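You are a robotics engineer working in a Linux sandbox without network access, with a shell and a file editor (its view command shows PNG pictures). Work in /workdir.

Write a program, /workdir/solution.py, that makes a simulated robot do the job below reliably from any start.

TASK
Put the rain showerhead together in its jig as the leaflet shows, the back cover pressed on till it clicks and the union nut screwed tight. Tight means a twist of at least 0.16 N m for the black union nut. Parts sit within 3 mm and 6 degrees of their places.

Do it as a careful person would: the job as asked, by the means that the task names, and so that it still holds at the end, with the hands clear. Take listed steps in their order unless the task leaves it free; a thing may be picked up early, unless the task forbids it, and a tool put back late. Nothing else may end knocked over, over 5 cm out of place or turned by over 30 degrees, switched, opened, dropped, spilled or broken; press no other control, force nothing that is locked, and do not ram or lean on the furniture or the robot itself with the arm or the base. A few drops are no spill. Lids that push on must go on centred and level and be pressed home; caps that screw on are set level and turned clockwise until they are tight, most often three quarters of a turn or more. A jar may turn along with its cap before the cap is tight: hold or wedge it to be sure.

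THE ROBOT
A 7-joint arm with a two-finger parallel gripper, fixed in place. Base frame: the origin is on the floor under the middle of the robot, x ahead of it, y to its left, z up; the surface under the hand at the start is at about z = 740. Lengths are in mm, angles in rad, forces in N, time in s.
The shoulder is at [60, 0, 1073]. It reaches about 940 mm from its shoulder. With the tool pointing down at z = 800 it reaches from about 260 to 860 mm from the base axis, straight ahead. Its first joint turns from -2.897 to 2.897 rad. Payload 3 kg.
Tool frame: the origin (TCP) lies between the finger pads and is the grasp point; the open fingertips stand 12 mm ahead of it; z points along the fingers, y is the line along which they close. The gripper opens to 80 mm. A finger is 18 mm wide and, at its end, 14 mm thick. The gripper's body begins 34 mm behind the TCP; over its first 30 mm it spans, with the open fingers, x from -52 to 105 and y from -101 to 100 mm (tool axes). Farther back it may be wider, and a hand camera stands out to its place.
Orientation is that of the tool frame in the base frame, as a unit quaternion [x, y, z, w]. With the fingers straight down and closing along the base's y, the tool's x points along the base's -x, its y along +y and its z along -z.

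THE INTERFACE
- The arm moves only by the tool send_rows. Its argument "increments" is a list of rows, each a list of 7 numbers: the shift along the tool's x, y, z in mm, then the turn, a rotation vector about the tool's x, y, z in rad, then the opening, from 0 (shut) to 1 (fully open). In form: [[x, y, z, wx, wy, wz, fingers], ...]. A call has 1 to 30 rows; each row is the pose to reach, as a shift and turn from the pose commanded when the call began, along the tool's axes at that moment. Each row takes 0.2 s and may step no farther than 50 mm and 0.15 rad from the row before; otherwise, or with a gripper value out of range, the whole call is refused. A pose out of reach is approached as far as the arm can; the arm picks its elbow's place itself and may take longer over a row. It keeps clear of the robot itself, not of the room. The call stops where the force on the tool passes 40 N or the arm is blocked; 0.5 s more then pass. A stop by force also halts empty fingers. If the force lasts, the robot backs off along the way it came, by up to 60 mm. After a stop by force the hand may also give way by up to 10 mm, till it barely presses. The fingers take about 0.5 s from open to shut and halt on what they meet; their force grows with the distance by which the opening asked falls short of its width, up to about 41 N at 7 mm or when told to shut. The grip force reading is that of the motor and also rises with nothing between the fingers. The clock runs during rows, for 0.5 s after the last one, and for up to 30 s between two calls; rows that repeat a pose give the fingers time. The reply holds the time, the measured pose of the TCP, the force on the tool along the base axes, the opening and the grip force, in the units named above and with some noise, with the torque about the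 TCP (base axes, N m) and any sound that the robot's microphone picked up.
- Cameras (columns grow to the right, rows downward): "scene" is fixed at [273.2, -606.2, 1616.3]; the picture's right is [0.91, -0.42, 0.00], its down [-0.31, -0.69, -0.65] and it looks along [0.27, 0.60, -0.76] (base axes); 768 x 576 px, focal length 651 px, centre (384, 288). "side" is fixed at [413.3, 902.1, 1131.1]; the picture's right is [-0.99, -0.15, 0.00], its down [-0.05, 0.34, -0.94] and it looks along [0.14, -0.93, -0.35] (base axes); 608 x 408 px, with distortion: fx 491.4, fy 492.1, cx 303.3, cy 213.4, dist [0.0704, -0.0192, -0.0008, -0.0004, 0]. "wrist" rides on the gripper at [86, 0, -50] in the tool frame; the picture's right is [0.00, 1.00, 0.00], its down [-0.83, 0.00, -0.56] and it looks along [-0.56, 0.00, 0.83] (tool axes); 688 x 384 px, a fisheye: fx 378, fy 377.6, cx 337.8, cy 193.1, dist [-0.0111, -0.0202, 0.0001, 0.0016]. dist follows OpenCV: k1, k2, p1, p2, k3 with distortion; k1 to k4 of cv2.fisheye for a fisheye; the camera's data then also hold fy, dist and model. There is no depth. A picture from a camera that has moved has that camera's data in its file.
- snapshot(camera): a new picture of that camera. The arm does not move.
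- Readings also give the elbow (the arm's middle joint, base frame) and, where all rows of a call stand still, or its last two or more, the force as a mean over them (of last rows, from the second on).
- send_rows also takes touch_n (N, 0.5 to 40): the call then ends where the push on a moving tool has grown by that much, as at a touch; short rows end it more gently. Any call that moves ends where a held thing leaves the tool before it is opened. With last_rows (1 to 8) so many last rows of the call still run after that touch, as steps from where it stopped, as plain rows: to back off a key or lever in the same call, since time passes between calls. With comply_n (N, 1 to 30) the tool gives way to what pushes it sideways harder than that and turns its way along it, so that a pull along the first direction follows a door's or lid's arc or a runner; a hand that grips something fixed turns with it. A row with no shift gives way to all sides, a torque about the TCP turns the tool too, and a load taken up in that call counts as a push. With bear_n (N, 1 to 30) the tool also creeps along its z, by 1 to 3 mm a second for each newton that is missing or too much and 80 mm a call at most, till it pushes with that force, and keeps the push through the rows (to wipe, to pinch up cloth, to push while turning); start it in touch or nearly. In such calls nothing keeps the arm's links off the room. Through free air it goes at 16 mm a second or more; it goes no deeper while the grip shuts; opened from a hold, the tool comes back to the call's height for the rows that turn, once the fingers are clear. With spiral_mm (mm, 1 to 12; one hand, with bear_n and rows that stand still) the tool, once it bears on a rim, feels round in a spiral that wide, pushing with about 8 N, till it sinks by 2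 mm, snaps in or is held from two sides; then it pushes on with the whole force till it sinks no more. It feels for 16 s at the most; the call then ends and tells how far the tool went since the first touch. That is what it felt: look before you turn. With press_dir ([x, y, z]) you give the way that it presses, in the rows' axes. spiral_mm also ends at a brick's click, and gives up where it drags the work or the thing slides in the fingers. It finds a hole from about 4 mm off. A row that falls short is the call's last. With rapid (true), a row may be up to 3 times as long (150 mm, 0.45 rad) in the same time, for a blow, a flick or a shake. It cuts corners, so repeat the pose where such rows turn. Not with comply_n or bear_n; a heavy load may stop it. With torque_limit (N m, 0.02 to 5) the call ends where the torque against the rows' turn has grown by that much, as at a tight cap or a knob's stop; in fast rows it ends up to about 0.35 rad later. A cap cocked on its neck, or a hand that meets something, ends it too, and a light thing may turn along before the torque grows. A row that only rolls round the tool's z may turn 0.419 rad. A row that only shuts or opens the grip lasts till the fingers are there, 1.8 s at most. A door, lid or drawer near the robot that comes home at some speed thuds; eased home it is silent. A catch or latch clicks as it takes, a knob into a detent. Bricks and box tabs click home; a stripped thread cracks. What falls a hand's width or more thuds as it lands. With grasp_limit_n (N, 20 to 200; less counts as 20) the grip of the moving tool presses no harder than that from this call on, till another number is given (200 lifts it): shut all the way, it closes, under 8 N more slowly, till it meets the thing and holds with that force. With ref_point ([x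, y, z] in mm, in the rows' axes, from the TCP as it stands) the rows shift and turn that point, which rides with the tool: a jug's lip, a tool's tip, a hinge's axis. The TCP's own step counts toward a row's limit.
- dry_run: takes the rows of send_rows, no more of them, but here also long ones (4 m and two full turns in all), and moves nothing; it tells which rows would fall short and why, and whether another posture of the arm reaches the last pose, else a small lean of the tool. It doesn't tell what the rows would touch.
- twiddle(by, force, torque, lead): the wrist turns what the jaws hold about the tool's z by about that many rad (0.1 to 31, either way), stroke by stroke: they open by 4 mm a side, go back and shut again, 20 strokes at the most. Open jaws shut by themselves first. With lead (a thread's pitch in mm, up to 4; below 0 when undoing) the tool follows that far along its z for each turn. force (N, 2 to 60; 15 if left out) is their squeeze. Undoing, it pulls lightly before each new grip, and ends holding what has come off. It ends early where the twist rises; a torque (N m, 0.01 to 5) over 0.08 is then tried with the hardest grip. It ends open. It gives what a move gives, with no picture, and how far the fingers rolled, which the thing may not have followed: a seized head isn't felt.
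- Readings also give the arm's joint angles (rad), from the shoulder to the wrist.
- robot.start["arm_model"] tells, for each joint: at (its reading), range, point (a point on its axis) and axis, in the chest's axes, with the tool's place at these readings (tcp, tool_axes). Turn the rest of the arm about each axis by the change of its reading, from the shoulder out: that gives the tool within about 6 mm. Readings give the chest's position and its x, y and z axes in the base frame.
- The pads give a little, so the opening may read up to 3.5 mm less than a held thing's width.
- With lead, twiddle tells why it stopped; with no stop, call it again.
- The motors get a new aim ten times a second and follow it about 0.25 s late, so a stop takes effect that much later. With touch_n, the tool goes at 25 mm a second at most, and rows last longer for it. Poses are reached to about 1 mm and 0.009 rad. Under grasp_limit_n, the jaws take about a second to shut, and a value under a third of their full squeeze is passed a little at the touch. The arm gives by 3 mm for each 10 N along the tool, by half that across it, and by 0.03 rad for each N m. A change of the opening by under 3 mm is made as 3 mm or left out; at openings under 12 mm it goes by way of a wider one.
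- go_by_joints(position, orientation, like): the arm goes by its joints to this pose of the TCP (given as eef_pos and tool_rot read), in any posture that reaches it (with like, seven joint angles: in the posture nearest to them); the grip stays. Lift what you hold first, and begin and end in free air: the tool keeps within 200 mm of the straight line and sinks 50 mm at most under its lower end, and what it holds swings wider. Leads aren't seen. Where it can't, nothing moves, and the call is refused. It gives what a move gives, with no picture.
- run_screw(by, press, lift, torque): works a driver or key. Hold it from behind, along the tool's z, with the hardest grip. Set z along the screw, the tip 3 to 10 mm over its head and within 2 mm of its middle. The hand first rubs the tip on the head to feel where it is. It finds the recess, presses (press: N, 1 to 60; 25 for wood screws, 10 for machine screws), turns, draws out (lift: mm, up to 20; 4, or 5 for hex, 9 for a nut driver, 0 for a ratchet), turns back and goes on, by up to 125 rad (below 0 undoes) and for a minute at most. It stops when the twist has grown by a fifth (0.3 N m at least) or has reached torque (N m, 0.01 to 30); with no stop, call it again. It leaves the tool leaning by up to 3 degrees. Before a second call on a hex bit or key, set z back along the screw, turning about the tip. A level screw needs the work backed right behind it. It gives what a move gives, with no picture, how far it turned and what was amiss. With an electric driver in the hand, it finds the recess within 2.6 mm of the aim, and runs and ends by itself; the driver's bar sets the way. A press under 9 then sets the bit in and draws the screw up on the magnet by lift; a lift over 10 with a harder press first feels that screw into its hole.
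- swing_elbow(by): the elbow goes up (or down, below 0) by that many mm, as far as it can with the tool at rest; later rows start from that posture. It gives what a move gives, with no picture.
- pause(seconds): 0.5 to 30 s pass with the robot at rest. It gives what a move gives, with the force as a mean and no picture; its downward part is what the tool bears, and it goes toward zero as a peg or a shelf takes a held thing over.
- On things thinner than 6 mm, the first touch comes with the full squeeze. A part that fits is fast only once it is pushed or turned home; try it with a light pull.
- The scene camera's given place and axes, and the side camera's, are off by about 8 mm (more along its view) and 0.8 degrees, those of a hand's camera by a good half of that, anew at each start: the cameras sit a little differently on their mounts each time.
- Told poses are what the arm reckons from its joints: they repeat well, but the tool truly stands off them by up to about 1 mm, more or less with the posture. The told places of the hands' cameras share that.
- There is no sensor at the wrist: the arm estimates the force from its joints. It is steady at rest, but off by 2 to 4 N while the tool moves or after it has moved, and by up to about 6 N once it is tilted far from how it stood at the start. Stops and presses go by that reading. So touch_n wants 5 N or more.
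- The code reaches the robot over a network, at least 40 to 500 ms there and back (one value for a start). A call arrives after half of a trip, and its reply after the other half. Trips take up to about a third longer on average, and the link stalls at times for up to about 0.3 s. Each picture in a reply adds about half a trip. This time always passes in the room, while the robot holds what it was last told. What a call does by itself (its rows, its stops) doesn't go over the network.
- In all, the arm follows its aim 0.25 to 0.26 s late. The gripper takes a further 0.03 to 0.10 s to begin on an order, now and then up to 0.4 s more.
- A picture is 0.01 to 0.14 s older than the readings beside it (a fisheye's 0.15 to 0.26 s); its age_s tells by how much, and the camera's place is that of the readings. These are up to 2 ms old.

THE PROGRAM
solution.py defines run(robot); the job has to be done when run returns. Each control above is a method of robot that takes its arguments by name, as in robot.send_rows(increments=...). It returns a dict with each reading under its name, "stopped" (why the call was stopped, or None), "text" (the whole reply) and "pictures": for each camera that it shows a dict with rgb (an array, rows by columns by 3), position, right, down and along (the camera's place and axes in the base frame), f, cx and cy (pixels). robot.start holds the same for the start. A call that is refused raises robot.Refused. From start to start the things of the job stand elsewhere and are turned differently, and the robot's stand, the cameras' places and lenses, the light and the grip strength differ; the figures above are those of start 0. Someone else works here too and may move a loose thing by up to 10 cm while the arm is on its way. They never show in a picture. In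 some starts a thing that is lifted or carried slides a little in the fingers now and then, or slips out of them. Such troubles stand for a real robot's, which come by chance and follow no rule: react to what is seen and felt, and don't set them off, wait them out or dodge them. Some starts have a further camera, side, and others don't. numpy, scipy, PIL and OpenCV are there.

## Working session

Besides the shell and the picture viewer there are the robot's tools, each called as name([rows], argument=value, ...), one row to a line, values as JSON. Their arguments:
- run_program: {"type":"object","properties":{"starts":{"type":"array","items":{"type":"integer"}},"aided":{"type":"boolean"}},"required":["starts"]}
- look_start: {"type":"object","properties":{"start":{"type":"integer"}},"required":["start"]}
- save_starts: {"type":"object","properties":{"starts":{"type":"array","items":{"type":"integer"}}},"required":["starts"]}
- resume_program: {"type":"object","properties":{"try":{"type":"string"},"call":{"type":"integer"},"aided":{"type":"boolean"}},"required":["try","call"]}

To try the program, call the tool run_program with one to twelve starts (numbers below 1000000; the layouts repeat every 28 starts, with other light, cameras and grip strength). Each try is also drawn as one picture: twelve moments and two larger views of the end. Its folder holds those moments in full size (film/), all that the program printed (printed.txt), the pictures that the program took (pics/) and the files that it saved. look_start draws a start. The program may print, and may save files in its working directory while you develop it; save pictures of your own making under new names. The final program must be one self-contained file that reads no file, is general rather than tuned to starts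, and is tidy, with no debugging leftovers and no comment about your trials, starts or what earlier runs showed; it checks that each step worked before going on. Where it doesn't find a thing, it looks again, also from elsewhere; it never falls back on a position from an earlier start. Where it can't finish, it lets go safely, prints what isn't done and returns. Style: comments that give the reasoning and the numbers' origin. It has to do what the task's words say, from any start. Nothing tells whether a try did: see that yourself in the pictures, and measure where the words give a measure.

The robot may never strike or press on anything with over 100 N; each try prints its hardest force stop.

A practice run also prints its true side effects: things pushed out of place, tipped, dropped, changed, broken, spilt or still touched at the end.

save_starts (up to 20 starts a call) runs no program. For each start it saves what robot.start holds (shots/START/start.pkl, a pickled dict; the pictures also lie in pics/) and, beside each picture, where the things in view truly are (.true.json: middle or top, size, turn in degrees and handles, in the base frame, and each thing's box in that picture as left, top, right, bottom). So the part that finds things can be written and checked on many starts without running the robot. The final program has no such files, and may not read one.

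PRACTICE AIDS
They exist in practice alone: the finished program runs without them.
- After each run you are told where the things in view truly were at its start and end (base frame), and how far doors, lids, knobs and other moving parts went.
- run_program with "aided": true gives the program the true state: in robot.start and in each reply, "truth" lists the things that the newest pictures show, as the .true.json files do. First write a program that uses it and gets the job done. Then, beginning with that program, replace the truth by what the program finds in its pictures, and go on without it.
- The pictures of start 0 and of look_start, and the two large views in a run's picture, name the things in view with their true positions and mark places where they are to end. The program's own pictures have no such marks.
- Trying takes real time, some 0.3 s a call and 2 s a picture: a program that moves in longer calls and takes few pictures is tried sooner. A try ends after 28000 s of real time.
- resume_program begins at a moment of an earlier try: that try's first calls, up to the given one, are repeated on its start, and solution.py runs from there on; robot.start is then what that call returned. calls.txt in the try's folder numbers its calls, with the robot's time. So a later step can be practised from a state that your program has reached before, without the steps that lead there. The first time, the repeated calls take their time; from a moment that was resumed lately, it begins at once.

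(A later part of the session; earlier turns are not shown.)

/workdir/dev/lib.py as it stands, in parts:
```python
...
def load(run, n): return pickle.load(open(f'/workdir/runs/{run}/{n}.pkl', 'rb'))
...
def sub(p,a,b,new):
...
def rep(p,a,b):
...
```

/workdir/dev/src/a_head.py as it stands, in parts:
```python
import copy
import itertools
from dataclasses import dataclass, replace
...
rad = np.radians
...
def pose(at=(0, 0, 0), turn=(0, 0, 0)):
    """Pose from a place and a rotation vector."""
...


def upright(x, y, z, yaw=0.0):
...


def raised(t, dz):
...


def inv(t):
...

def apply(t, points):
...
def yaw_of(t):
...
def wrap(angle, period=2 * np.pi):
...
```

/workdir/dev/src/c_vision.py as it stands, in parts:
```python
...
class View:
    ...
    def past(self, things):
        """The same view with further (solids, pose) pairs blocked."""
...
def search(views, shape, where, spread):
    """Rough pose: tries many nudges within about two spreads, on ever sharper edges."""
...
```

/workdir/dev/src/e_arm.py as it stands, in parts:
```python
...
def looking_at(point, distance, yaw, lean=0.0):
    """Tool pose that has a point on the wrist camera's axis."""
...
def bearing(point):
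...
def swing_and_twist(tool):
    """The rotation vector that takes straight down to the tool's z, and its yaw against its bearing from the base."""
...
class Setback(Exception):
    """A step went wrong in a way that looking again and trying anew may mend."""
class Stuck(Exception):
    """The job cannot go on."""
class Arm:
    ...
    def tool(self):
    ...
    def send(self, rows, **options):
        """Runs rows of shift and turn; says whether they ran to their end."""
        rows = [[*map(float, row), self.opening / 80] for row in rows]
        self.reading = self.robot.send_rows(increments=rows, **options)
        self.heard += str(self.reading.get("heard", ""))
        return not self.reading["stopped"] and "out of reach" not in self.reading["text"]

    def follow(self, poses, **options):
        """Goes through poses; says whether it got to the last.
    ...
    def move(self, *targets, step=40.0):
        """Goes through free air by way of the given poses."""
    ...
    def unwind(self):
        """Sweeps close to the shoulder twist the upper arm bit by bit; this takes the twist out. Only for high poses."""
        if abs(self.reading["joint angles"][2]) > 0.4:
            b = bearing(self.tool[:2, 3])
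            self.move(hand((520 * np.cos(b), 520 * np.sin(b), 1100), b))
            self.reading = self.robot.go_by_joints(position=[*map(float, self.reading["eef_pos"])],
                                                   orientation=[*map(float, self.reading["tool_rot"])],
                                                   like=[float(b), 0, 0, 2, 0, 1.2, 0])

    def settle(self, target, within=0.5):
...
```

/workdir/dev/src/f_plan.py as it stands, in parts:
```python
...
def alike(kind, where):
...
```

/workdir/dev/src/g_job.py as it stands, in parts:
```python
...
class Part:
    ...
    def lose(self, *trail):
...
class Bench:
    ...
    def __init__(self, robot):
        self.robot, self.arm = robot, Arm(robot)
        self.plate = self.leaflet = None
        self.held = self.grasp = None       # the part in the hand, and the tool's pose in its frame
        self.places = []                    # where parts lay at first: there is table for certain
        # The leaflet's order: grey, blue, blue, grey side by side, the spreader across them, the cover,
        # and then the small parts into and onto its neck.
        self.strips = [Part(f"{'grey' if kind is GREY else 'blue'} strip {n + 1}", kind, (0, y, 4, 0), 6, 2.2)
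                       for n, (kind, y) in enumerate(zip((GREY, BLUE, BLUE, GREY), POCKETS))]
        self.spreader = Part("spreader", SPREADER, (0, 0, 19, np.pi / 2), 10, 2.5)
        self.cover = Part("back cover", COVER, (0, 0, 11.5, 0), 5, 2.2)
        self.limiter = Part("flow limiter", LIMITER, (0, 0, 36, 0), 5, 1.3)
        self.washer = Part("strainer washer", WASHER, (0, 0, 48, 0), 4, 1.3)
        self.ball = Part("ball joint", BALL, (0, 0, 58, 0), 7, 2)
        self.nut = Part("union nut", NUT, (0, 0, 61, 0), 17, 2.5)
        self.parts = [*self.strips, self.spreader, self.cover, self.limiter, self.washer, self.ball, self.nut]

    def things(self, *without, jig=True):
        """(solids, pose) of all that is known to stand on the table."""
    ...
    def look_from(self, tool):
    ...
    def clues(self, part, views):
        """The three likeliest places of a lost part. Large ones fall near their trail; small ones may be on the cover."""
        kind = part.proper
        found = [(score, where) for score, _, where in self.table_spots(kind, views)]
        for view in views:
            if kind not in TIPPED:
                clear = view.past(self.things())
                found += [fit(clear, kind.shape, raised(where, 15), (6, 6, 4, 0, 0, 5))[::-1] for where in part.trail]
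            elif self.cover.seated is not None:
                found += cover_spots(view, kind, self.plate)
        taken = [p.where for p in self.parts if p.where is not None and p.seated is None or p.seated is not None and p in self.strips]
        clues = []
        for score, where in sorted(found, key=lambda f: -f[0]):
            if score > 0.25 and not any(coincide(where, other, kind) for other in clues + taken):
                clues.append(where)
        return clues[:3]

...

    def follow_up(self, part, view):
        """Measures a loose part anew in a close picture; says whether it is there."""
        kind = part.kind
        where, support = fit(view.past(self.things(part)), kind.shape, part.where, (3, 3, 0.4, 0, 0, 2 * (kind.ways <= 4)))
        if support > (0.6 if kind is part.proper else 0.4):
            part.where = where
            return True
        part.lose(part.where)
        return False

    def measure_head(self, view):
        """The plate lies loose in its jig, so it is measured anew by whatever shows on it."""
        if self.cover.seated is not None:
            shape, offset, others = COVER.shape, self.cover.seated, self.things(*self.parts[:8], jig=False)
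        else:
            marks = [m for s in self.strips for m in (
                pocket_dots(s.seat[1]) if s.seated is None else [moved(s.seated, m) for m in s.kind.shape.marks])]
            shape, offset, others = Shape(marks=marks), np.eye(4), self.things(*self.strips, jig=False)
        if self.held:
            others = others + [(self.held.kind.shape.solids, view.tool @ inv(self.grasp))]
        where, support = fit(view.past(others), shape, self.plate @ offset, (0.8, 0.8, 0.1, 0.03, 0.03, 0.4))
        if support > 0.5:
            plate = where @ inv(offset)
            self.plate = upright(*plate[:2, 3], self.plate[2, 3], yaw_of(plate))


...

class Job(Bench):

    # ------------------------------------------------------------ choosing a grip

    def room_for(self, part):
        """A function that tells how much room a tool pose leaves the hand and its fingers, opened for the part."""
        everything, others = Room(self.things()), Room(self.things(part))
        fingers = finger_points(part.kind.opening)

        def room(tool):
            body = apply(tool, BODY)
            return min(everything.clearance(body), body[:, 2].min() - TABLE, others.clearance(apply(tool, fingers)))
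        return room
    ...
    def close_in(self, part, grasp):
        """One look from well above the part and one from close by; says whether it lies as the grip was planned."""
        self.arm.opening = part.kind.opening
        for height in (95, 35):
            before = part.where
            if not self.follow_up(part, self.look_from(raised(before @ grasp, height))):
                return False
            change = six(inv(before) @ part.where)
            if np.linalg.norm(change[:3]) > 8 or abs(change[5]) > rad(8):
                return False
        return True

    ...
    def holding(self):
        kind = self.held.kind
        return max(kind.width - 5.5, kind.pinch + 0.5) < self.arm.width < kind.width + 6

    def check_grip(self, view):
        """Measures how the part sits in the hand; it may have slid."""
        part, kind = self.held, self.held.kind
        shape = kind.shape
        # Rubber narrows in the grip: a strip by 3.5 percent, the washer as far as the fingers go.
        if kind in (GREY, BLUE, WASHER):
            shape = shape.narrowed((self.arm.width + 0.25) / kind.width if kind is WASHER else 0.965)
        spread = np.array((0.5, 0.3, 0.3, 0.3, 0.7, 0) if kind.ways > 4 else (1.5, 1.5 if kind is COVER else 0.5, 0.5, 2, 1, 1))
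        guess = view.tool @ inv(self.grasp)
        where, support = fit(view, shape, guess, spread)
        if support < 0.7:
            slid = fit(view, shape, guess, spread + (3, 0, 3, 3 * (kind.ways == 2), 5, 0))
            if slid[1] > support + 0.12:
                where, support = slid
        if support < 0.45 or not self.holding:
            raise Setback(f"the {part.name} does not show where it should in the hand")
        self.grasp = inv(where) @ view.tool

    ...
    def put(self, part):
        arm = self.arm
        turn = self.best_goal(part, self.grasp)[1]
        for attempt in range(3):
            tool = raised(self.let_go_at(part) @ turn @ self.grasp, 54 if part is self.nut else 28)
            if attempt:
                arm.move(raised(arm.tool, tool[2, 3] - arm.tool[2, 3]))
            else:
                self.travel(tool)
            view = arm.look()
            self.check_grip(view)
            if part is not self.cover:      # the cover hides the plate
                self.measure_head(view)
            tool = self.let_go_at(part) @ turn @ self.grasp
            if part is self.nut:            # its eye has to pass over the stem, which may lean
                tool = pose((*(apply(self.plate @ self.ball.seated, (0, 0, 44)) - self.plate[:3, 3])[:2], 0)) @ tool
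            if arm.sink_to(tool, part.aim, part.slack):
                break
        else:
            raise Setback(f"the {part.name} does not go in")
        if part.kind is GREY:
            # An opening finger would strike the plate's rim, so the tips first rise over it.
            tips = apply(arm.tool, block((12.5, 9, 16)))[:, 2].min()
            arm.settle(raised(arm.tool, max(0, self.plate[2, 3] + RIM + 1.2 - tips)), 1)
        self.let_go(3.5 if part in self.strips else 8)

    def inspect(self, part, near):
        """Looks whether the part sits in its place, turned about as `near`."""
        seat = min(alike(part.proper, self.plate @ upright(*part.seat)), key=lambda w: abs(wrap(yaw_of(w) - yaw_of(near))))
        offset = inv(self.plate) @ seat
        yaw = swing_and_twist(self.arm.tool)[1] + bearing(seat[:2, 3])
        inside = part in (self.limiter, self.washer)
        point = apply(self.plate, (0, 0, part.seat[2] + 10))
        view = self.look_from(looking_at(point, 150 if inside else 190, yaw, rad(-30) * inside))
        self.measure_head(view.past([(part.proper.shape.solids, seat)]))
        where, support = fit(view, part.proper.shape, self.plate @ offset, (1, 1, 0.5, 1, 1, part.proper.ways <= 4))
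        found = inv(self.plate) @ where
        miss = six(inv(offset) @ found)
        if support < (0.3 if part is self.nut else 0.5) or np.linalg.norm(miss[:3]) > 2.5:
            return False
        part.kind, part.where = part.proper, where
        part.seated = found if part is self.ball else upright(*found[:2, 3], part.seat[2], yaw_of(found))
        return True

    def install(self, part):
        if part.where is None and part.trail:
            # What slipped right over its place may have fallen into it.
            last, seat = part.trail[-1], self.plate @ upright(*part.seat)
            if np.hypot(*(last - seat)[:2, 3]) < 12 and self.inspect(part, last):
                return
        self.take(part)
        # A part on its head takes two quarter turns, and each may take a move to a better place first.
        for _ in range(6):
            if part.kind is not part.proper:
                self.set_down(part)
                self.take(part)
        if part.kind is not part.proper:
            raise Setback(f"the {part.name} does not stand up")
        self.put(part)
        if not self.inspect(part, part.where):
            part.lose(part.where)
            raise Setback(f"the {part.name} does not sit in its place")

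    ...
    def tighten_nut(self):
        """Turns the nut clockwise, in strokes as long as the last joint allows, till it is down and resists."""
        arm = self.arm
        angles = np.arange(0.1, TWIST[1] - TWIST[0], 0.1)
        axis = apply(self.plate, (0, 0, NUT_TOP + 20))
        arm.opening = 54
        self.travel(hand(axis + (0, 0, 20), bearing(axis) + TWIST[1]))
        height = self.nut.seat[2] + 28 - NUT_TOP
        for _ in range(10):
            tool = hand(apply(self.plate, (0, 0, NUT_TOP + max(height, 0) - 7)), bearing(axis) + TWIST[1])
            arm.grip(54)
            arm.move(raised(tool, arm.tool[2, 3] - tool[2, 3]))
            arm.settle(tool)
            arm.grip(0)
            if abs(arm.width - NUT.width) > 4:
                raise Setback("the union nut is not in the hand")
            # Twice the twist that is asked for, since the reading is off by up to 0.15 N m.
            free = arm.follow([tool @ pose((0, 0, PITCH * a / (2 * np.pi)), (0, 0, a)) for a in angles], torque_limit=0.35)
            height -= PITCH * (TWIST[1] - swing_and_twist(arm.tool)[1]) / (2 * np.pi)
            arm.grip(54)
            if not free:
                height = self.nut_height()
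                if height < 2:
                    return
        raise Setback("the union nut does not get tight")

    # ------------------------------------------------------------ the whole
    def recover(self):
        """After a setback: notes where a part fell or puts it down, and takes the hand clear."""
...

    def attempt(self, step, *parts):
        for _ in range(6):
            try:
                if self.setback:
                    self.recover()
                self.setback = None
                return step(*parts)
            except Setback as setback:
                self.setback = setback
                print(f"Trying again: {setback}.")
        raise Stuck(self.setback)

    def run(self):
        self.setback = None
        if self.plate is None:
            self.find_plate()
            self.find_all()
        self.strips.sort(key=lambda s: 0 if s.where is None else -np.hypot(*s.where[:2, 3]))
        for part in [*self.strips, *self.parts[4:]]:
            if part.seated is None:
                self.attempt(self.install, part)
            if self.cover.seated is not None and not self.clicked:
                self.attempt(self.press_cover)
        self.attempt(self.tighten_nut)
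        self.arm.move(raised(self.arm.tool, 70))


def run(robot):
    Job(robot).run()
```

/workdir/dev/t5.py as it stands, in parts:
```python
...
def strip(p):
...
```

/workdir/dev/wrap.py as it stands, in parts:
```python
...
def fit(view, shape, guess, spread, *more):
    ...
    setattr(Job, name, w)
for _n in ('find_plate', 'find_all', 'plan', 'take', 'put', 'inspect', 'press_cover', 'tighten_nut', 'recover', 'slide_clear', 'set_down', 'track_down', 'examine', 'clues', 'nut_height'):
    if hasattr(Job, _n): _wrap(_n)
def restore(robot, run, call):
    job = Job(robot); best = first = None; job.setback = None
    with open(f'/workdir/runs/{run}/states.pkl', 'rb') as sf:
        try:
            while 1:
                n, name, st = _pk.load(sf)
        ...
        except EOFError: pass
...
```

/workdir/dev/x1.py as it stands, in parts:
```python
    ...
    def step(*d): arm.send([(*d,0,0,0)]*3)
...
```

View /workdir/dev/o.png

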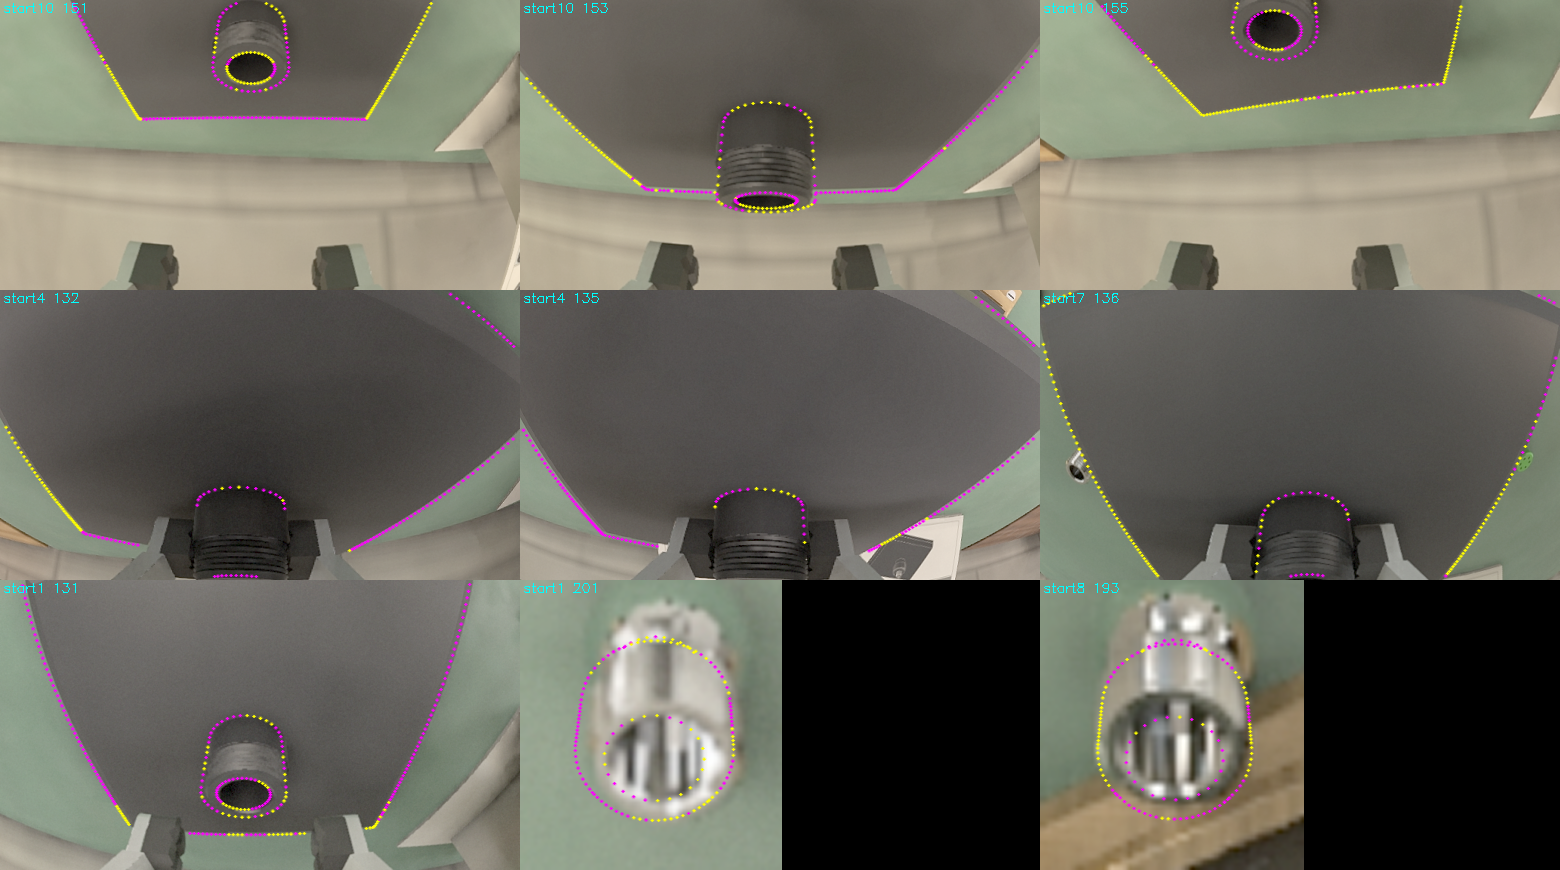

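```bash
cd /workdir/dev; cat > e1.py <<'E'
exec(open('lib.py').read())
rep('e_arm.py','''        self.reading = self.robot.send_rows(increments=rows, **options)
''','''        try:
            self.reading = self.robot.send_rows(increments=rows, **options)
        except self.robot.Refused as refusal:
            raise Setback(f"a move was refused ({refusal})") from refusal
''')
rep('e_arm.py','''            self.reading = self.robot.go_by_joints(position=[*map(float, self.reading["eef_pos"])],
                                                   orientation=[*map(float, self.reading["tool_rot"])],
                                                   like=[float(b), 0, 0, 2, 0, 1.2, 0])
''','''            with contextlib.suppress(self.robot.Refused):       # the job can go on with the twist, too
                self.reading = self.robot.go_by_joints(position=[*map(float, self.reading["eef_pos"])],
                                                       orientation=[*map(float, self.reading["tool_rot"])],
                                                       like=[float(b), 0, 0, 2, 0, 1.2, 0])
''')
rep('a_head.py','import copy\n','import contextlib\nimport copy\n')
sub('g_job.py','    def follow_up(','    def measure_head','''    def follow_up(self, part, view, doubt):
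        """Measures a loose part anew in a close picture, to within about `doubt` mm; says whether it is there."""
        kind = part.kind
        spread = (doubt, doubt, 0.4, 0, 0, 0.7 * doubt * (kind.ways <= 4))
        where, support = fit(view.past(self.things(part)), kind.shape, part.where, spread)
        # A long part that was shifted along itself still bears out half of its edges.
        if support > (0.6 if kind.ways == 2 else 0.45):
            part.where = where
            return True
        part.lose(part.where)
        return False

''')
sub('g_job.py','        for height in (95, 35):','            change = six','''        # The first look is from back along the fingers, so that a leaning hand sees the whole part too.
        for back, up, doubt in ((95, 0, 3), (0, 35, 1.5)):
            before = part.where
            if not self.follow_up(part, self.look_from(raised(before @ grasp @ pose((0, 0, -back)), up)), doubt):
                return False
''')
sub('g_job.py','        kind = self.held.kind\n        return max(','    def check_grip','''        # The fingers reach the pinch even if they are empty; then the motor reads no force.
        return abs(self.arm.width - self.held.kind.width) < 6 and self.arm.reading["grip_force"] > 0.5

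''')
sub('g_job.py','    def inspect(','    def install','''    def inspect(self, part, near):
        """Looks whether the part sits in its place, turned about as `near`; if in doubt, from a second side too."""
        kind, inside = part.proper, part in (self.limiter, self.washer)
        seat = min(alike(kind, self.plate @ upright(*part.seat)), key=lambda w: abs(wrap(yaw_of(w) - yaw_of(near))))
        offset, point = inv(self.plate) @ seat, apply(self.plate, (0, 0, part.seat[2] + 10))
        twist = swing_and_twist(self.arm.tool)[1]
        for turn in (twist, twist + np.copysign(1.6, 0.8 - twist)):
            view = self.look_from(looking_at(point, 150 if inside else 190, bearing(point) + turn, rad(-30) * inside))
            self.measure_head(view.past([(kind.shape.solids, self.plate @ offset)]))
            where, support = fit(view, kind.shape, self.plate @ offset, (1, 1, 0.5, 1, 1, kind.ways <= 4))
            found = inv(self.plate) @ where
            # The neck's wall blurs the outline of what lies in it, and the nut is black on black.
            if support > (0.3 if part is self.nut else 0.45) and np.linalg.norm((found - offset)[:3, 3]) < (4 if inside else 2.5):
                part.kind, part.where = kind, where
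                part.seated = found if part is self.ball else upright(*found[:2, 3], part.seat[2], yaw_of(found))
                return True
        return False

''')
rep('g_job.py','''        taken = [p.where for p in self.parts if p.where is not None and p.seated is None or p.seated is not None and p in self.strips]
''','''        taken = [p.where for p in self.parts if p.where is not None and (p.seated is None or p.proper is kind)]
''')
rep('g_job.py','''        self.places = []    ''','''        self.upset = False                  # whether the last step broke off
        self.places = []    ''')
sub('g_job.py','    def attempt(',None,'''    def attempt(self, step, *parts):
        """Runs a step, and again after each setback, up to six times."""
        for _ in range(6):
            try:
                if self.upset:
                    self.recover()
                self.upset = False
                return step(*parts)
            except Setback as setback:
                self.upset = True
                print(f"Setback: {setback}.")
        raise Stuck("the same step failed six times")

    def assemble(self):
        # The leaflet leaves the order of the strips free. The far ones go first, while nothing else is in their way.
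        strips = sorted(self.strips, key=lambda s: 0 if s.where is None else -np.hypot(*s.where[:2, 3]))
        for part in strips + self.parts[4:]:
            if part.seated is None:
                self.attempt(self.install, part)
            self.attempt(self.press_cover)
        self.attempt(self.tighten_nut)
        self.attempt(self.press_cover)

    def withdraw(self):
        """Leaves nothing in the hand and the hand well over the work, as far as the arm still follows."""
        with contextlib.suppress(Setback):
            if self.upset or self.held:
                self.recover()
        with contextlib.suppress(Setback):
            self.arm.move(raised(self.arm.tool, max(0, 960 - self.arm.tool[2, 3])))

    def undone(self):
        return [f"{part.name} in place" for part in self.parts if part.seated is None] \\
            + ["back cover clicked"] * (not self.clicked) + ["union nut tight"] * (not self.tight)


def run(robot):
    job = Job(robot)
    try:
        job.attempt(job.find_plate)
        job.attempt(job.find_all)
        job.assemble()
    except Stuck as reason:
        print(f"Stopping: {reason}.")
    job.withdraw()
    print(f"Not done: {', '.join(job.undone())}." if job.undone() else "The showerhead is together and its nut is tight.")
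''')
rep('g_job.py','''class Job(Bench):
''','''class Job(Bench):
    """Puts the parts in one after the other, and mends what goes wrong."""

    tight = False           # whether the nut is
''')
rep('g_job.py','''                if height < 2:
                    return
''','''                if height < 2:
                    self.tight = True
                    return
''')
rep('g_job.py','''        arm = self.arm
        top = apply(self.plate @ self.cover.seated''','''        arm = self.arm
        if self.cover.seated is None or self.clicked:
            return
        top = apply(self.plate @ self.cover.seated''')
E
python e1.py; sed -i 's/; job.setback = None//' wrap.py; sed -i "s/'inspect', 'press_cover', /'inspect', /" wrap.py; ./build.sh; cd /workdir/runs; grep -h "press<" 027_start1/dev.txt | tail -22 | cut -c1-140;  python - <<'E'
import pickle
f=open('/workdir/runs/027_start1/log.pkl','rb')
L=[]
try:
    while 1: L.append(pickle.load(f))
except EOFError: pass
print([ (i,r['heard']) for i,(n,k,r) in enumerate(L) if r.get('heard')]); print(L[171][2].keys())
E
```

```text
1551 solution.py
   149 t=301 press<press_cover<attempt n=3  p=[644.2, 206.8, 827.5] F=[-0.9, -0.3, 4.2] Mz=0.18 w=0.0/31.7   
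   150 t=302 press<press_cover<attempt n=3  p=[644.3, 206.8, 827.4] F=[-1.6, -0.7, 6.3] Mz=0.18 w=0.0/31.7   
   151 t=304 press<press_cover<attempt n=3  p=[644.4, 206.8, 827.4] F=[-2.0, -0.7, 8.1] Mz=0.18 w=0.0/32.0   
   152 t=305 press<press_cover<attempt n=3  p=[644.3, 206.9, 827.4] F=[-1.3, -0.6, 11.5] Mz=0.18 w=0.0/31.4   
   153 t=306 press<press_cover<attempt n=3  p=[644.3, 206.9, 827.4] F=[-1.7, -0.8, 13.2] Mz=0.2 w=0.0/31.6   
   154 t=308 press<press_cover<attempt n=3  p=[644.4, 206.9, 827.3] F=[-3.0, -1.3, 17.2] Mz=0.22 w=0.0/32.0   
   155 t=309 press<press_cover<attempt n=3  p=[644.3, 206.9, 827.3] F=[-1.7, -0.9, 18.6] Mz=0.23 w=0.0/32.1   
   156 t=310 press<press_cover<attempt n=3  p=[644.4, 206.9, 827.3] F=[-3.1, -1.5, 22.5] Mz=0.24 w=0.0/32.0   
   157 t=312 press<press_cover<attempt n=3  p=[644.3, 206.9, 827.2] F=[-1.5, -1.0, 23.8] Mz=0.23 w=0.0/32.1   
   158 t=313 press<press_cover<attempt n=3  p=[643.7, 206.8, 826.3] F=[-0.5, -0.4, 25.6] Mz=0.19 w=0.0/31.4 snap  
   159 t=315 press<press_cover<attempt n=5  p=[643.8, 206.6, 827.0] F=[-0.5, 0.2, 0.1] Mz=0.11 w=0.0/31.6   
[(158, 'snap')]
dict_keys(['stopped', 'text', 'taken', 'truth', 'pictures'])
```

run_program(starts=[6,11,3,5], aided=true)

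```text
start 6: the program ran to its end; ended at 640 s after 275 calls; force stops 0; side effects: none; picture: runs/028_start6/film.png
truly, at the start (base frame, mm): grey nozzle strip middle [475.0, 231.0, 747.0], turned -101.0 degrees; blue nozzle strip middle [669.0, 367.0, 747.0], turned -87.0 degrees; blue nozzle strip middle [602.0, 390.0, 747.0], turned -93.0 degrees; grey nozzle strip middle [784.0, 435.0, 747.0], turned -91.0 degrees; white water spreader middle [475.0, 547.0, 745.0], turned -94.0 degrees; green flow limiter middle [540.0, -30.0, 746.0], turned 66.0 degrees; red strainer washer middle [775.0, -269.0, 745.0], turned 154.0 degrees; chrome ball joint middle [549.0, -269.0, 762.0], turned -92.0 degrees; shower back cover middle [691.0, -129.0, 767.0], turned -87.0 degrees; black union nut middle [539.0, -117.0, 754.0], turned -3.0 degrees
truly, at the end (base frame, mm): grey nozzle strip middle [707.0, 106.0, 761.0], turned -90.0 degrees; blue nozzle strip middle [619.0, 105.0, 761.0], turned -90.0 degrees; blue nozzle strip middle [668.0, 106.0, 761.0], turned -90.0 degrees; grey nozzle strip middle [581.0, 105.0, 761.0], turned -90.0 degrees; white water spreader middle [644.0, 106.0, 774.0], turned -90.0 degrees; green flow limiter middle [643.0, 106.0, 792.0], turned 22.0 degrees; red strainer washer middle [644.0, 105.0, 803.0], turned -172.0 degrees; chrome ball joint middle [644.0, 105.0, 830.0], turned -61.0 degrees; shower back cover middle [643.0, 106.0, 788.0], turned -90.0 degrees; black union nut middle [643.0, 106.0, 817.0], turned 17.0 degrees; shower face plate middle [643.0, 106.0, 764.0], turned -90.0 degrees; showerhead leaflet middle [956.0, 201.0, 873.0], turned -90.0 degrees
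The showerhead is together and its nut is tight.

start 11: the program ran to its end; ended at 564 s after 285 calls; force stops 0; side effects: none; picture: runs/028_start11/film.png
truly, at the start (base frame, mm): grey nozzle strip middle [641.0, 360.0, 747.0], turned 1.0 degrees; blue nozzle strip middle [670.0, 65.0, 747.0], turned 93.0 degrees; blue nozzle strip middle [462.0, -86.0, 747.0], turned 106.0 degrees; grey nozzle strip middle [769.0, 60.0, 747.0], turned 75.0 degrees; white water spreader middle [820.0, 194.0, 745.0], turned 98.0 degrees; green flow limiter middle [589.0, -292.0, 746.0], turned 159.0 degrees; red strainer washer middle [789.0, -253.0, 745.0], turned 85.0 degrees; chrome ball joint middle [489.0, -429.0, 762.0], turned 99.0 degrees; shower back cover middle [644.0, -437.0, 766.0], turned -170.0 degrees; black union nut middle [497.0, -331.0, 754.0], turned 166.0 degrees; shower face plate middle [643.0, -144.0, 764.0], turned -90.0 degrees
truly, at the end (base frame, mm): grey nozzle strip middle [706.0, -143.0, 761.0], turned 90.0 degrees; blue nozzle strip middle [667.0, -144.0, 761.0], turned 90.0 degrees; blue nozzle strip middle [619.0, -144.0, 761.0], turned -90.0 degrees; grey nozzle strip middle [580.0, -144.0, 761.0], turned 90.0 degrees; white water spreader middle [643.0, -143.0, 774.0], turned 90.0 degrees; green flow limiter middle [643.0, -144.0, 792.0], turned 114.0 degrees; red strainer washer middle [643.0, -143.0, 803.0], turned 98.0 degrees; chrome ball joint middle [643.0, -144.0, 830.0], turned 129.0 degrees; shower back cover middle [643.0, -144.0, 788.0], turned -180.0 degrees; black union nut middle [643.0, -144.0, 817.0], turned -160.0 degrees; shower face plate middle [643.0, -144.0, 764.0], turned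 -90.0 degrees; showerhead leaflet middle [938.0, -107.0, 873.0], turned -88.0 degrees
The showerhead is together and its nut is tight.

start 3: the program ran to its end; ended at 591 s after 285 calls; force stops 0; side effects: none; picture: runs/028_start3/film.png
truly, at the start (base frame, mm): grey nozzle strip middle [383.0, 139.0, 747.0], turned 100.0 degrees; blue nozzle strip middle [452.0, -35.0, 747.0], turned 94.0 degrees; blue nozzle strip middle [666.0, 104.0, 747.0], turned -90.0 degrees; grey nozzle strip middle [716.0, 116.0, 747.0], turned -86.0 degrees; white water spreader middle [627.0, 318.0, 745.0], turned -132.0 degrees; green flow limiter middle [487.0, -192.0, 746.0], turned -129.0 degrees; red strainer washer middle [528.0, -405.0, 745.0], turned -70.0 degrees; chrome ball joint middle [767.0, -525.0, 762.0], turned 114.0 degrees; shower back cover middle [661.0, -383.0, 766.0], turned -11.0 degrees; black union nut middle [631.0, -566.0, 754.0], turned -18.0 degrees
truly, at the end (base frame, mm): grey nozzle strip middle [706.0, -143.0, 761.0], turned 90.0 degrees; blue nozzle strip middle [619.0, -144.0, 761.0], turned 90.0 degrees; blue nozzle strip middle [667.0, -144.0, 761.0], turned -90.0 degrees; grey nozzle strip middle [580.0, -144.0, 761.0], turned -90.0 degrees; white water spreader middle [643.0, -144.0, 774.0], turned 90.0 degrees; green flow limiter middle [643.0, -144.0, 792.0], turned -111.0 degrees; red strainer washer middle [643.0, -144.0, 803.0], turned -64.0 degrees; chrome ball joint middle [643.0, -144.0, 830.0], turned 151.0 degrees; shower back cover middle [643.0, -144.0, 788.0], turned 0.0 degrees; black union nut middle [643.0, -144.0, 817.0], turned 43.0 degrees; shower face plate middle [643.0, -144.0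, 764.0], turned -90.0 degrees; showerhead leaflet middle [905.0, -17.0, 873.0], turned -83.0 degrees
The showerhead is together and its nut is tight.

start 5: the program ran to its end; ended at 680 s after 324 calls; force stops 0; side effects: none; picture: runs/028_start5/film.png
truly, at the start (base frame, mm): grey nozzle strip middle [313.0, 597.0, 747.0], turned -127.0 degrees; blue nozzle strip middle [241.0, 436.0, 747.0], turned 48.0 degrees; blue nozzle strip middle [431.0, 610.0, 747.0], turned 45.0 degrees; grey nozzle strip middle [362.0, 723.0, 747.0], turned -50.0 degrees; white water spreader middle [201.0, 705.0, 745.0], turned 33.0 degrees; green flow limiter middle [358.0, 431.0, 746.0], turned -140.0 degrees; red strainer washer middle [478.0, 229.0, 745.0], turned -43.0 degrees; chrome ball joint middle [696.0, 138.0, 762.0], turned -153.0 degrees; shower back cover middle [713.0, 299.0, 766.0], turned 45.0 degrees; black union nut middle [677.0, 495.0, 754.0], turned -14.0 degrees
truly, at the end (base frame, mm): grey nozzle strip middle [530.0, 539.0, 761.0], turned -45.0 degrees; blue nozzle strip middle [503.0, 511.0, 761.0], turned 135.0 degrees; blue nozzle strip middle [469.0, 477.0, 761.0], turned 135.0 degrees; grey nozzle strip middle [441.0, 450.0, 761.0], turned -44.0 degrees; white water spreader middle [486.0, 494.0, 774.0], turned -45.0 degrees; green flow limiter middle [486.0, 495.0, 792.0], turned -111.0 degrees; red strainer washer middle [486.0, 494.0, 803.0], turned -13.0 degrees; chrome ball joint middle [486.0, 495.0, 830.0], turned -109.0 degrees; shower back cover middle [486.0, 494.0, 788.0], turned 45.0 degrees; black union nut middle [486.0, 494.0, 817.0], turned 20.0 degrees; shower face plate middle [486.0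, 494.0, 764.0], turned -45.0 degrees; showerhead leaflet middle [642.0, 766.0, 873.0], turned -39.0 degrees
The showerhead is together and its nut is tight.
```

```bash
cd /workdir/dev; cat > rep.py <<'E'
import sys,glob,re,pickle,numpy as np
for d in sorted(sum((glob.glob(f'/workdir/runs/{a}*') for a in sys.argv[1:]),[])):
    L=[];f=open(d+'/log.pkl','rb')
    try:
        while 1: L.append(pickle.load(f))
    except EOFError: pass
    T=open(d+'/dev.txt').read().splitlines()
    R=[r for n,k,r in L if 'ft_force' in r]
    F=[(round(float(np.linalg.norm(r['ft_force']))),i) for i,(n,k,r) in enumerate(L) if 'ft_force' in r and not any(l.startswith(f'   {i} t=') and 'press<' in l for l in T)]
    P=[round(r['ft_force'][2]) for n,k,r in L if 'snap' in str(r.get('heard',''))]
    low={}
    for l in T:
        m=re.search(r'(\d+) FIT (\w+) s=([\d.]+)',l)
        if m and float(m[3])>0 and float(m[3])<low.get(m[2],(2,))[0]: low[m[2]]=(float(m[3]),int(m[1]),(re.search(r'true (\w+)',l) or [0,''])[1])
    ev=[l.strip()[:70] for l in T if re.match(r'\d+ (SETBACK|slide_clear|set_down|track_down|examine|recover)',l) or 'OUT OF REACH' in l or 'Error' in l]
    sp=[int(l.split()[0]) for l in T if 'spiral_mm' in l]
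    nh=[T[j] for i,l in enumerate(T) if 'nut_height' in l and l[0]!=' ' for j in range(i,min(i+8,len(T))) if T[j].startswith('   ->')]
    tq=[i for i,(n,k,r) in enumerate(L) if 'torque_limit' in k and r['stopped']]
    mz=[round(L[i][2]['moment'][2]-L[i+1][2]['moment'][2],2) for i in tq]
    print(d.split('/')[-1],'F',max(F),'click',P,'spirals',sp,'nut',[x.split()[-1] for x in nh],mz,'j3 %.2f'%max(abs(r['joint angles'][2]) for r in R),'heard',[(i,r['heard']) for i,(n,k,r) in enumerate(L) if r.get('heard') and r['heard']!='snap'],'gbj',sum(n=='go_by_joints' for n,k,r in L))
    print('    low',' '.join(f'{k[:6]}:{v[0]}@{v[1]}{v[2]}' for k,v in low.items()))
    if ev: print('    ','; '.join(ev))
E
python rep.py 028; cd ..; grep -A12 "nut_height$" runs/028_start6/dev.txt | cut -c1-160; grep -B3 "nut_height$" runs/028_start6/dev.txt | cut -c1-260
```

```text
028_start11 F (12, 252) click [18] spirals [116] nut ['0.4'] [-0.15] j3 1.05 heard [] gbj 1
    low follow:0.43@184chrome check_:0.59@131shower measur:0.68@113 inspec:0.51@224black
     184 track_down ball joint; 186 examine ball joint
028_start3 F (12, 250) click [24] spirals [81, 164, 200] nut ['0.1'] [-0.05] j3 1.02 heard [] gbj 1
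    low follow:0.79@89grey check_:0.54@129shower measur:0.57@95 inspec:0.59@205chrome
028_start5 F (8, 308) click [26] spirals [70, 136] nut ['-0.3'] [-0.15] j3 0.92 heard [] gbj 0
    low follow:0.18@49grey check_:0.73@67grey measur:0.61@223 inspec:0.41@257black
     32 track_down grey strip 4; 34 examine grey strip 4; 43 slide_clear grey strip 4; 49 track_down grey strip 4; 51 examine grey strip 4; 79 slide_clear blue strip 3
028_start6 F (6, 250) click [24] spirals [] nut ['0.6'] [-0.23] j3 0.94 heard [] gbj 0
    low follow:0.71@185chrome check_:0.85@209black measur:0.6@95 inspec:0.48@183red
270 nut_height
   271 t=632 move<nut_height<tighten_nut n=2  p=[643.7, 106.0, 857.6] F=[-0.6, 0.0, 0.0] Mz=-0.05 w=54.4/0.1   
   272 t=633 grip<nut_height<tighten_nut n=2  p=[643.7, 106.0, 857.4] F=[-0.6, 0.0, 0.0] Mz=-0.06 w=27.4/0.0   
   273 t=636 lower<nut_height<tighten_nut n=9 {'touch_n': 7.0} p=[643.9, 106.1, 844.0] F=[-1.1, -0.3, -0.2] Mz=0.1 w=27.4/0.0  STOP stopped in row 9: the force 
   274 t=638 move<nut_height<tighten_nut n=2  p=[642.6, 105.0, 857.2] F=[-0.9, -1.1, -0.1] Mz=0.04 w=27.4/0.1   
   -> 0.6
   275 t=640 move<withdraw<run n=4  p=[642.5, 105.0, 959.8] F=[-0.8, -0.4, 0.0] Mz=-0.12 w=27.4/0.1   
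   268 t=628 grip<tighten_nut<attempt n=2  p=[643.2, 106.0, 824.3] F=[0.1, -1.8, -0.6] Mz=-0.08 w=41.6/44.6   
   269 t=629 tighten_nut<attempt<assemble n=20 {'torque_limit': 0.35} p=[642.6, 105.7, 824.4] F=[-2.0, -0.3, 0.2] Mz=-0.22 w=41.4/43.7  STOP stopped in row 3: the torque grew by the amount asked; the commanded pose is now the measu 
   270 t=631 grip<tighten_nut<attempt n=2  p=[642.6, 105.7, 824.4] F=[-0.5, -1.2, -0.2] Mz=0.01 w=54.4/0.0   
270 nut_height
```

run_program(starts=[0,12,13,14,15,16,17,18], aided=true)

```text
start 0: the program ran to its end; ended at 643 s after 283 calls; force stops 0; side effects: none; picture: runs/029_start0/film.png
truly, at the start (base frame, mm): grey nozzle strip middle [481.0, 259.0, 747.0], turned 135.0 degrees; blue nozzle strip middle [610.0, 227.0, 747.0], turned -98.0 degrees; blue nozzle strip middle [485.0, 82.0, 747.0], turned -116.0 degrees; grey nozzle strip middle [711.0, 229.0, 747.0], turned 105.0 degrees; white water spreader middle [499.0, 400.0, 745.0], turned 99.0 degrees; green flow limiter middle [417.0, -190.0, 746.0], turned 107.0 degrees; red strainer washer middle [698.0, -163.0, 745.0], turned 150.0 degrees; chrome ball joint middle [472.0, -70.0, 762.0], turned -150.0 degrees; shower back cover middle [624.0, -354.0, 766.0], turned -97.0 degrees; black union nut middle [637.0, -145.0, 754.0], turned 134.0 degrees
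truly, at the end (base frame, mm): grey nozzle strip middle [705.0, 6.0, 761.0], turned 90.0 degrees; blue nozzle strip middle [667.0, 6.0, 761.0], turned -90.0 degrees; blue nozzle strip middle [619.0, 6.0, 761.0], turned -90.0 degrees; grey nozzle strip middle [579.0, 6.0, 761.0], turned 90.0 degrees; white water spreader middle [643.0, 6.0, 774.0], turned 90.0 degrees; green flow limiter middle [642.0, 6.0, 792.0], turned 139.0 degrees; red strainer washer middle [642.0, 6.0, 803.0], turned -121.0 degrees; chrome ball joint middle [643.0, 6.0, 830.0], turned -132.0 degrees; shower back cover middle [643.0, 6.0, 788.0], turned -90.0 degrees; black union nut middle [643.0, 6.0, 817.0], turned 167.0 degrees; shower face plate middle [643.0, 6.0, 764.0], turned -90.0 degrees; showerhead leaflet middle [945.0, 130.0, 873.0], turned -89.0 degrees
The showerhead is together and its nut is tight.

start 12: the simulator could not run this start; take another

start 13: the simulator could not run this start; take another

start 14: the simulator could not run this start; take another

start 15: the simulator could not run this start; take another

start 16: the simulator could not run this start; take another

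start 17: the simulator could not run this start; take another

start 18: the simulator could not run this start; take another
```

```bash
free -m; df -h /workdir /tmp | cat; ls -d /workdir/runs/029*; ls /workdir/runs/029_start12 2>/dev/null; ps aux --sort=-rss | head -5 | cut -c1-150; cd /workdir/dev; python rep.py 029_start0
```

```text
               total        used        free      shared  buff/cache   available
Mem:            3984         343        3639          13         223        3641
Swap:              0           0           0
Filesystem      Size  Used Avail Use% Mounted on
/dev/vda        252G  2.6G   79G   4% /
/dev/vda        252G  2.6G   79G   4% /
/workdir/runs/029_start0
/workdir/runs/029_start12
/workdir/runs/029_start13
/workdir/runs/029_start14
/workdir/runs/029_start15
/workdir/runs/029_start16
/workdir/runs/029_start17
/workdir/runs/029_start18
dev.txt
log.pkl
pics
printed.txt
solution.py
states.pkl
USER       PID %CPU %MEM    VSZ   RSS TTY      STAT START   TIME COMMAND
root         1  0.4  0.3  65576 13576 ?        S<Ll 18:41   1:14 /process_api --firecracker-init --addr 0.0.0.0:2024 --max-ws-buffer-size 32768 --bloc
agent    10265  0.0  0.1   7112  4224 ?        R    23:44   0:00 ps aux --sort=-rss
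agent    10267  0.0  0.0   7696  3388 ?        S    23:44   0:00 cut -c1-150
029_start0 F (6, 249) click [24] spirals [] nut ['0.2'] [-0.08] j3 0.92 heard [] gbj 1
    low follow:0.06@197black check_:0.83@123shower measur:0.74@90 inspec:0.54@222black
     197 track_down union nut; 199 examine union nut
```

```bash
cd /workdir/runs; for s in 12 13 18; do echo == $s; cat 029_start$s/printed.txt | tail -3; tail -3 029_start$s/dev.txt | cut -c1-220; ls -la --time-style=full-iso 029_start$s | cut -c24-; done
```

```text
== 12
   24 t=48 move<travel<look_from n=14  p=[274.3, -316.4, 1070.3] F=[1.6, -0.1, 0.1] Mz=0.02 w=80.0/0.0   
   26 t=52 move<travel<look_from n=12  p=[518.1, -375.6, 1071.2] F=[0.3, -0.8, -0.9] Mz=0.01 w=80.0/0.0   
   28 t=54 move<unwind<survey n=5  p=[420.3, -303.9, 1100.5] F=[0.5, -1.1, 0.6] Mz=-0.1 w=80.0/0.1   

nt  4096 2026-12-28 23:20:35.518129647 +0000 .
nt  4096 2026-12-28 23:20:32.645562768 +0000 ..
nt  4096 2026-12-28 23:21:27.334609159 +0000 .link
nt  1733 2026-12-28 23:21:25.925565016 +0000 dev.txt
nt 86311 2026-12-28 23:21:27.334609159 +0000 log.pkl
nt  4096 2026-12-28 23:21:25.075096333 +0000 pics
nt     0 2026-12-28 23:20:32.828837603 +0000 printed.txt
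nt 78446 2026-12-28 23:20:32.355532375 +0000 solution.py
nt  2089 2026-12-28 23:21:06.341564190 +0000 states.pkl
== 13
   24 t=53 move<travel<look_from n=14  p=[276.7, -317.0, 1070.2] F=[0.7, 0.8, 1.4] Mz=0.06 w=80.0/0.1   
   26 t=57 move<travel<look_from n=12  p=[520.0, -375.8, 1069.9] F=[-1.9, 0.8, 0.9] Mz=0.01 w=80.0/0.0   
   28 t=59 move<unwind<survey n=5  p=[422.0, -306.4, 1099.5] F=[0.3, -0.6, 0.4] Mz=-0.02 w=80.0/0.1   

nt  4096 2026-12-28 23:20:31.271906720 +0000 .
nt  4096 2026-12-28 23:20:32.645562768 +0000 ..
nt  4096 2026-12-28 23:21:25.598170567 +0000 .link
nt  1710 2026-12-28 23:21:24.729564965 +0000 dev.txt
nt 85939 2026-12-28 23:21:25.598170567 +0000 log.pkl
nt  4096 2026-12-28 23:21:23.810484888 +0000 pics
nt     0 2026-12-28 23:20:30.521597553 +0000 printed.txt
nt 78446 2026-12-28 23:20:30.112579801 +0000 solution.py
nt  2089 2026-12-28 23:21:03.845564084 +0000 states.pkl
== 18
   24 t=59 move<travel<look_from n=14  p=[251.7, -336.3, 1068.9] F=[-0.7, 0.0, 0.7] Mz=-0.11 w=80.1/0.0   
   26 t=63 move<travel<look_from n=12  p=[488.7, -414.9, 1069.6] F=[-1.0, -1.2, 0.5] Mz=-0.01 w=80.1/0.0   
   28 t=66 move<unwind<survey n=5  p=[397.1, -337.4, 1099.8] F=[0.1, -0.1, -0.4] Mz=0.01 w=80.1/0.0   

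nt  4096 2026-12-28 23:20:34.061562828 +0000 .
nt  4096 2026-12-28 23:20:32.645562768 +0000 ..
nt  4096 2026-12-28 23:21:33.965565355 +0000 .link
nt  1728 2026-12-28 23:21:32.941599949 +0000 dev.txt
nt 85687 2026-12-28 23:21:33.965565355 +0000 log.pkl
nt  4096 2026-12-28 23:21:31.866458290 +0000 pics
nt     0 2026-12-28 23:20:32.104582035 +0000 printed.txt
nt 78446 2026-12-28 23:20:31.559008955 +0000 solution.py
nt  2089 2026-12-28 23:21:11.485564407 +0000 states.pkl
```

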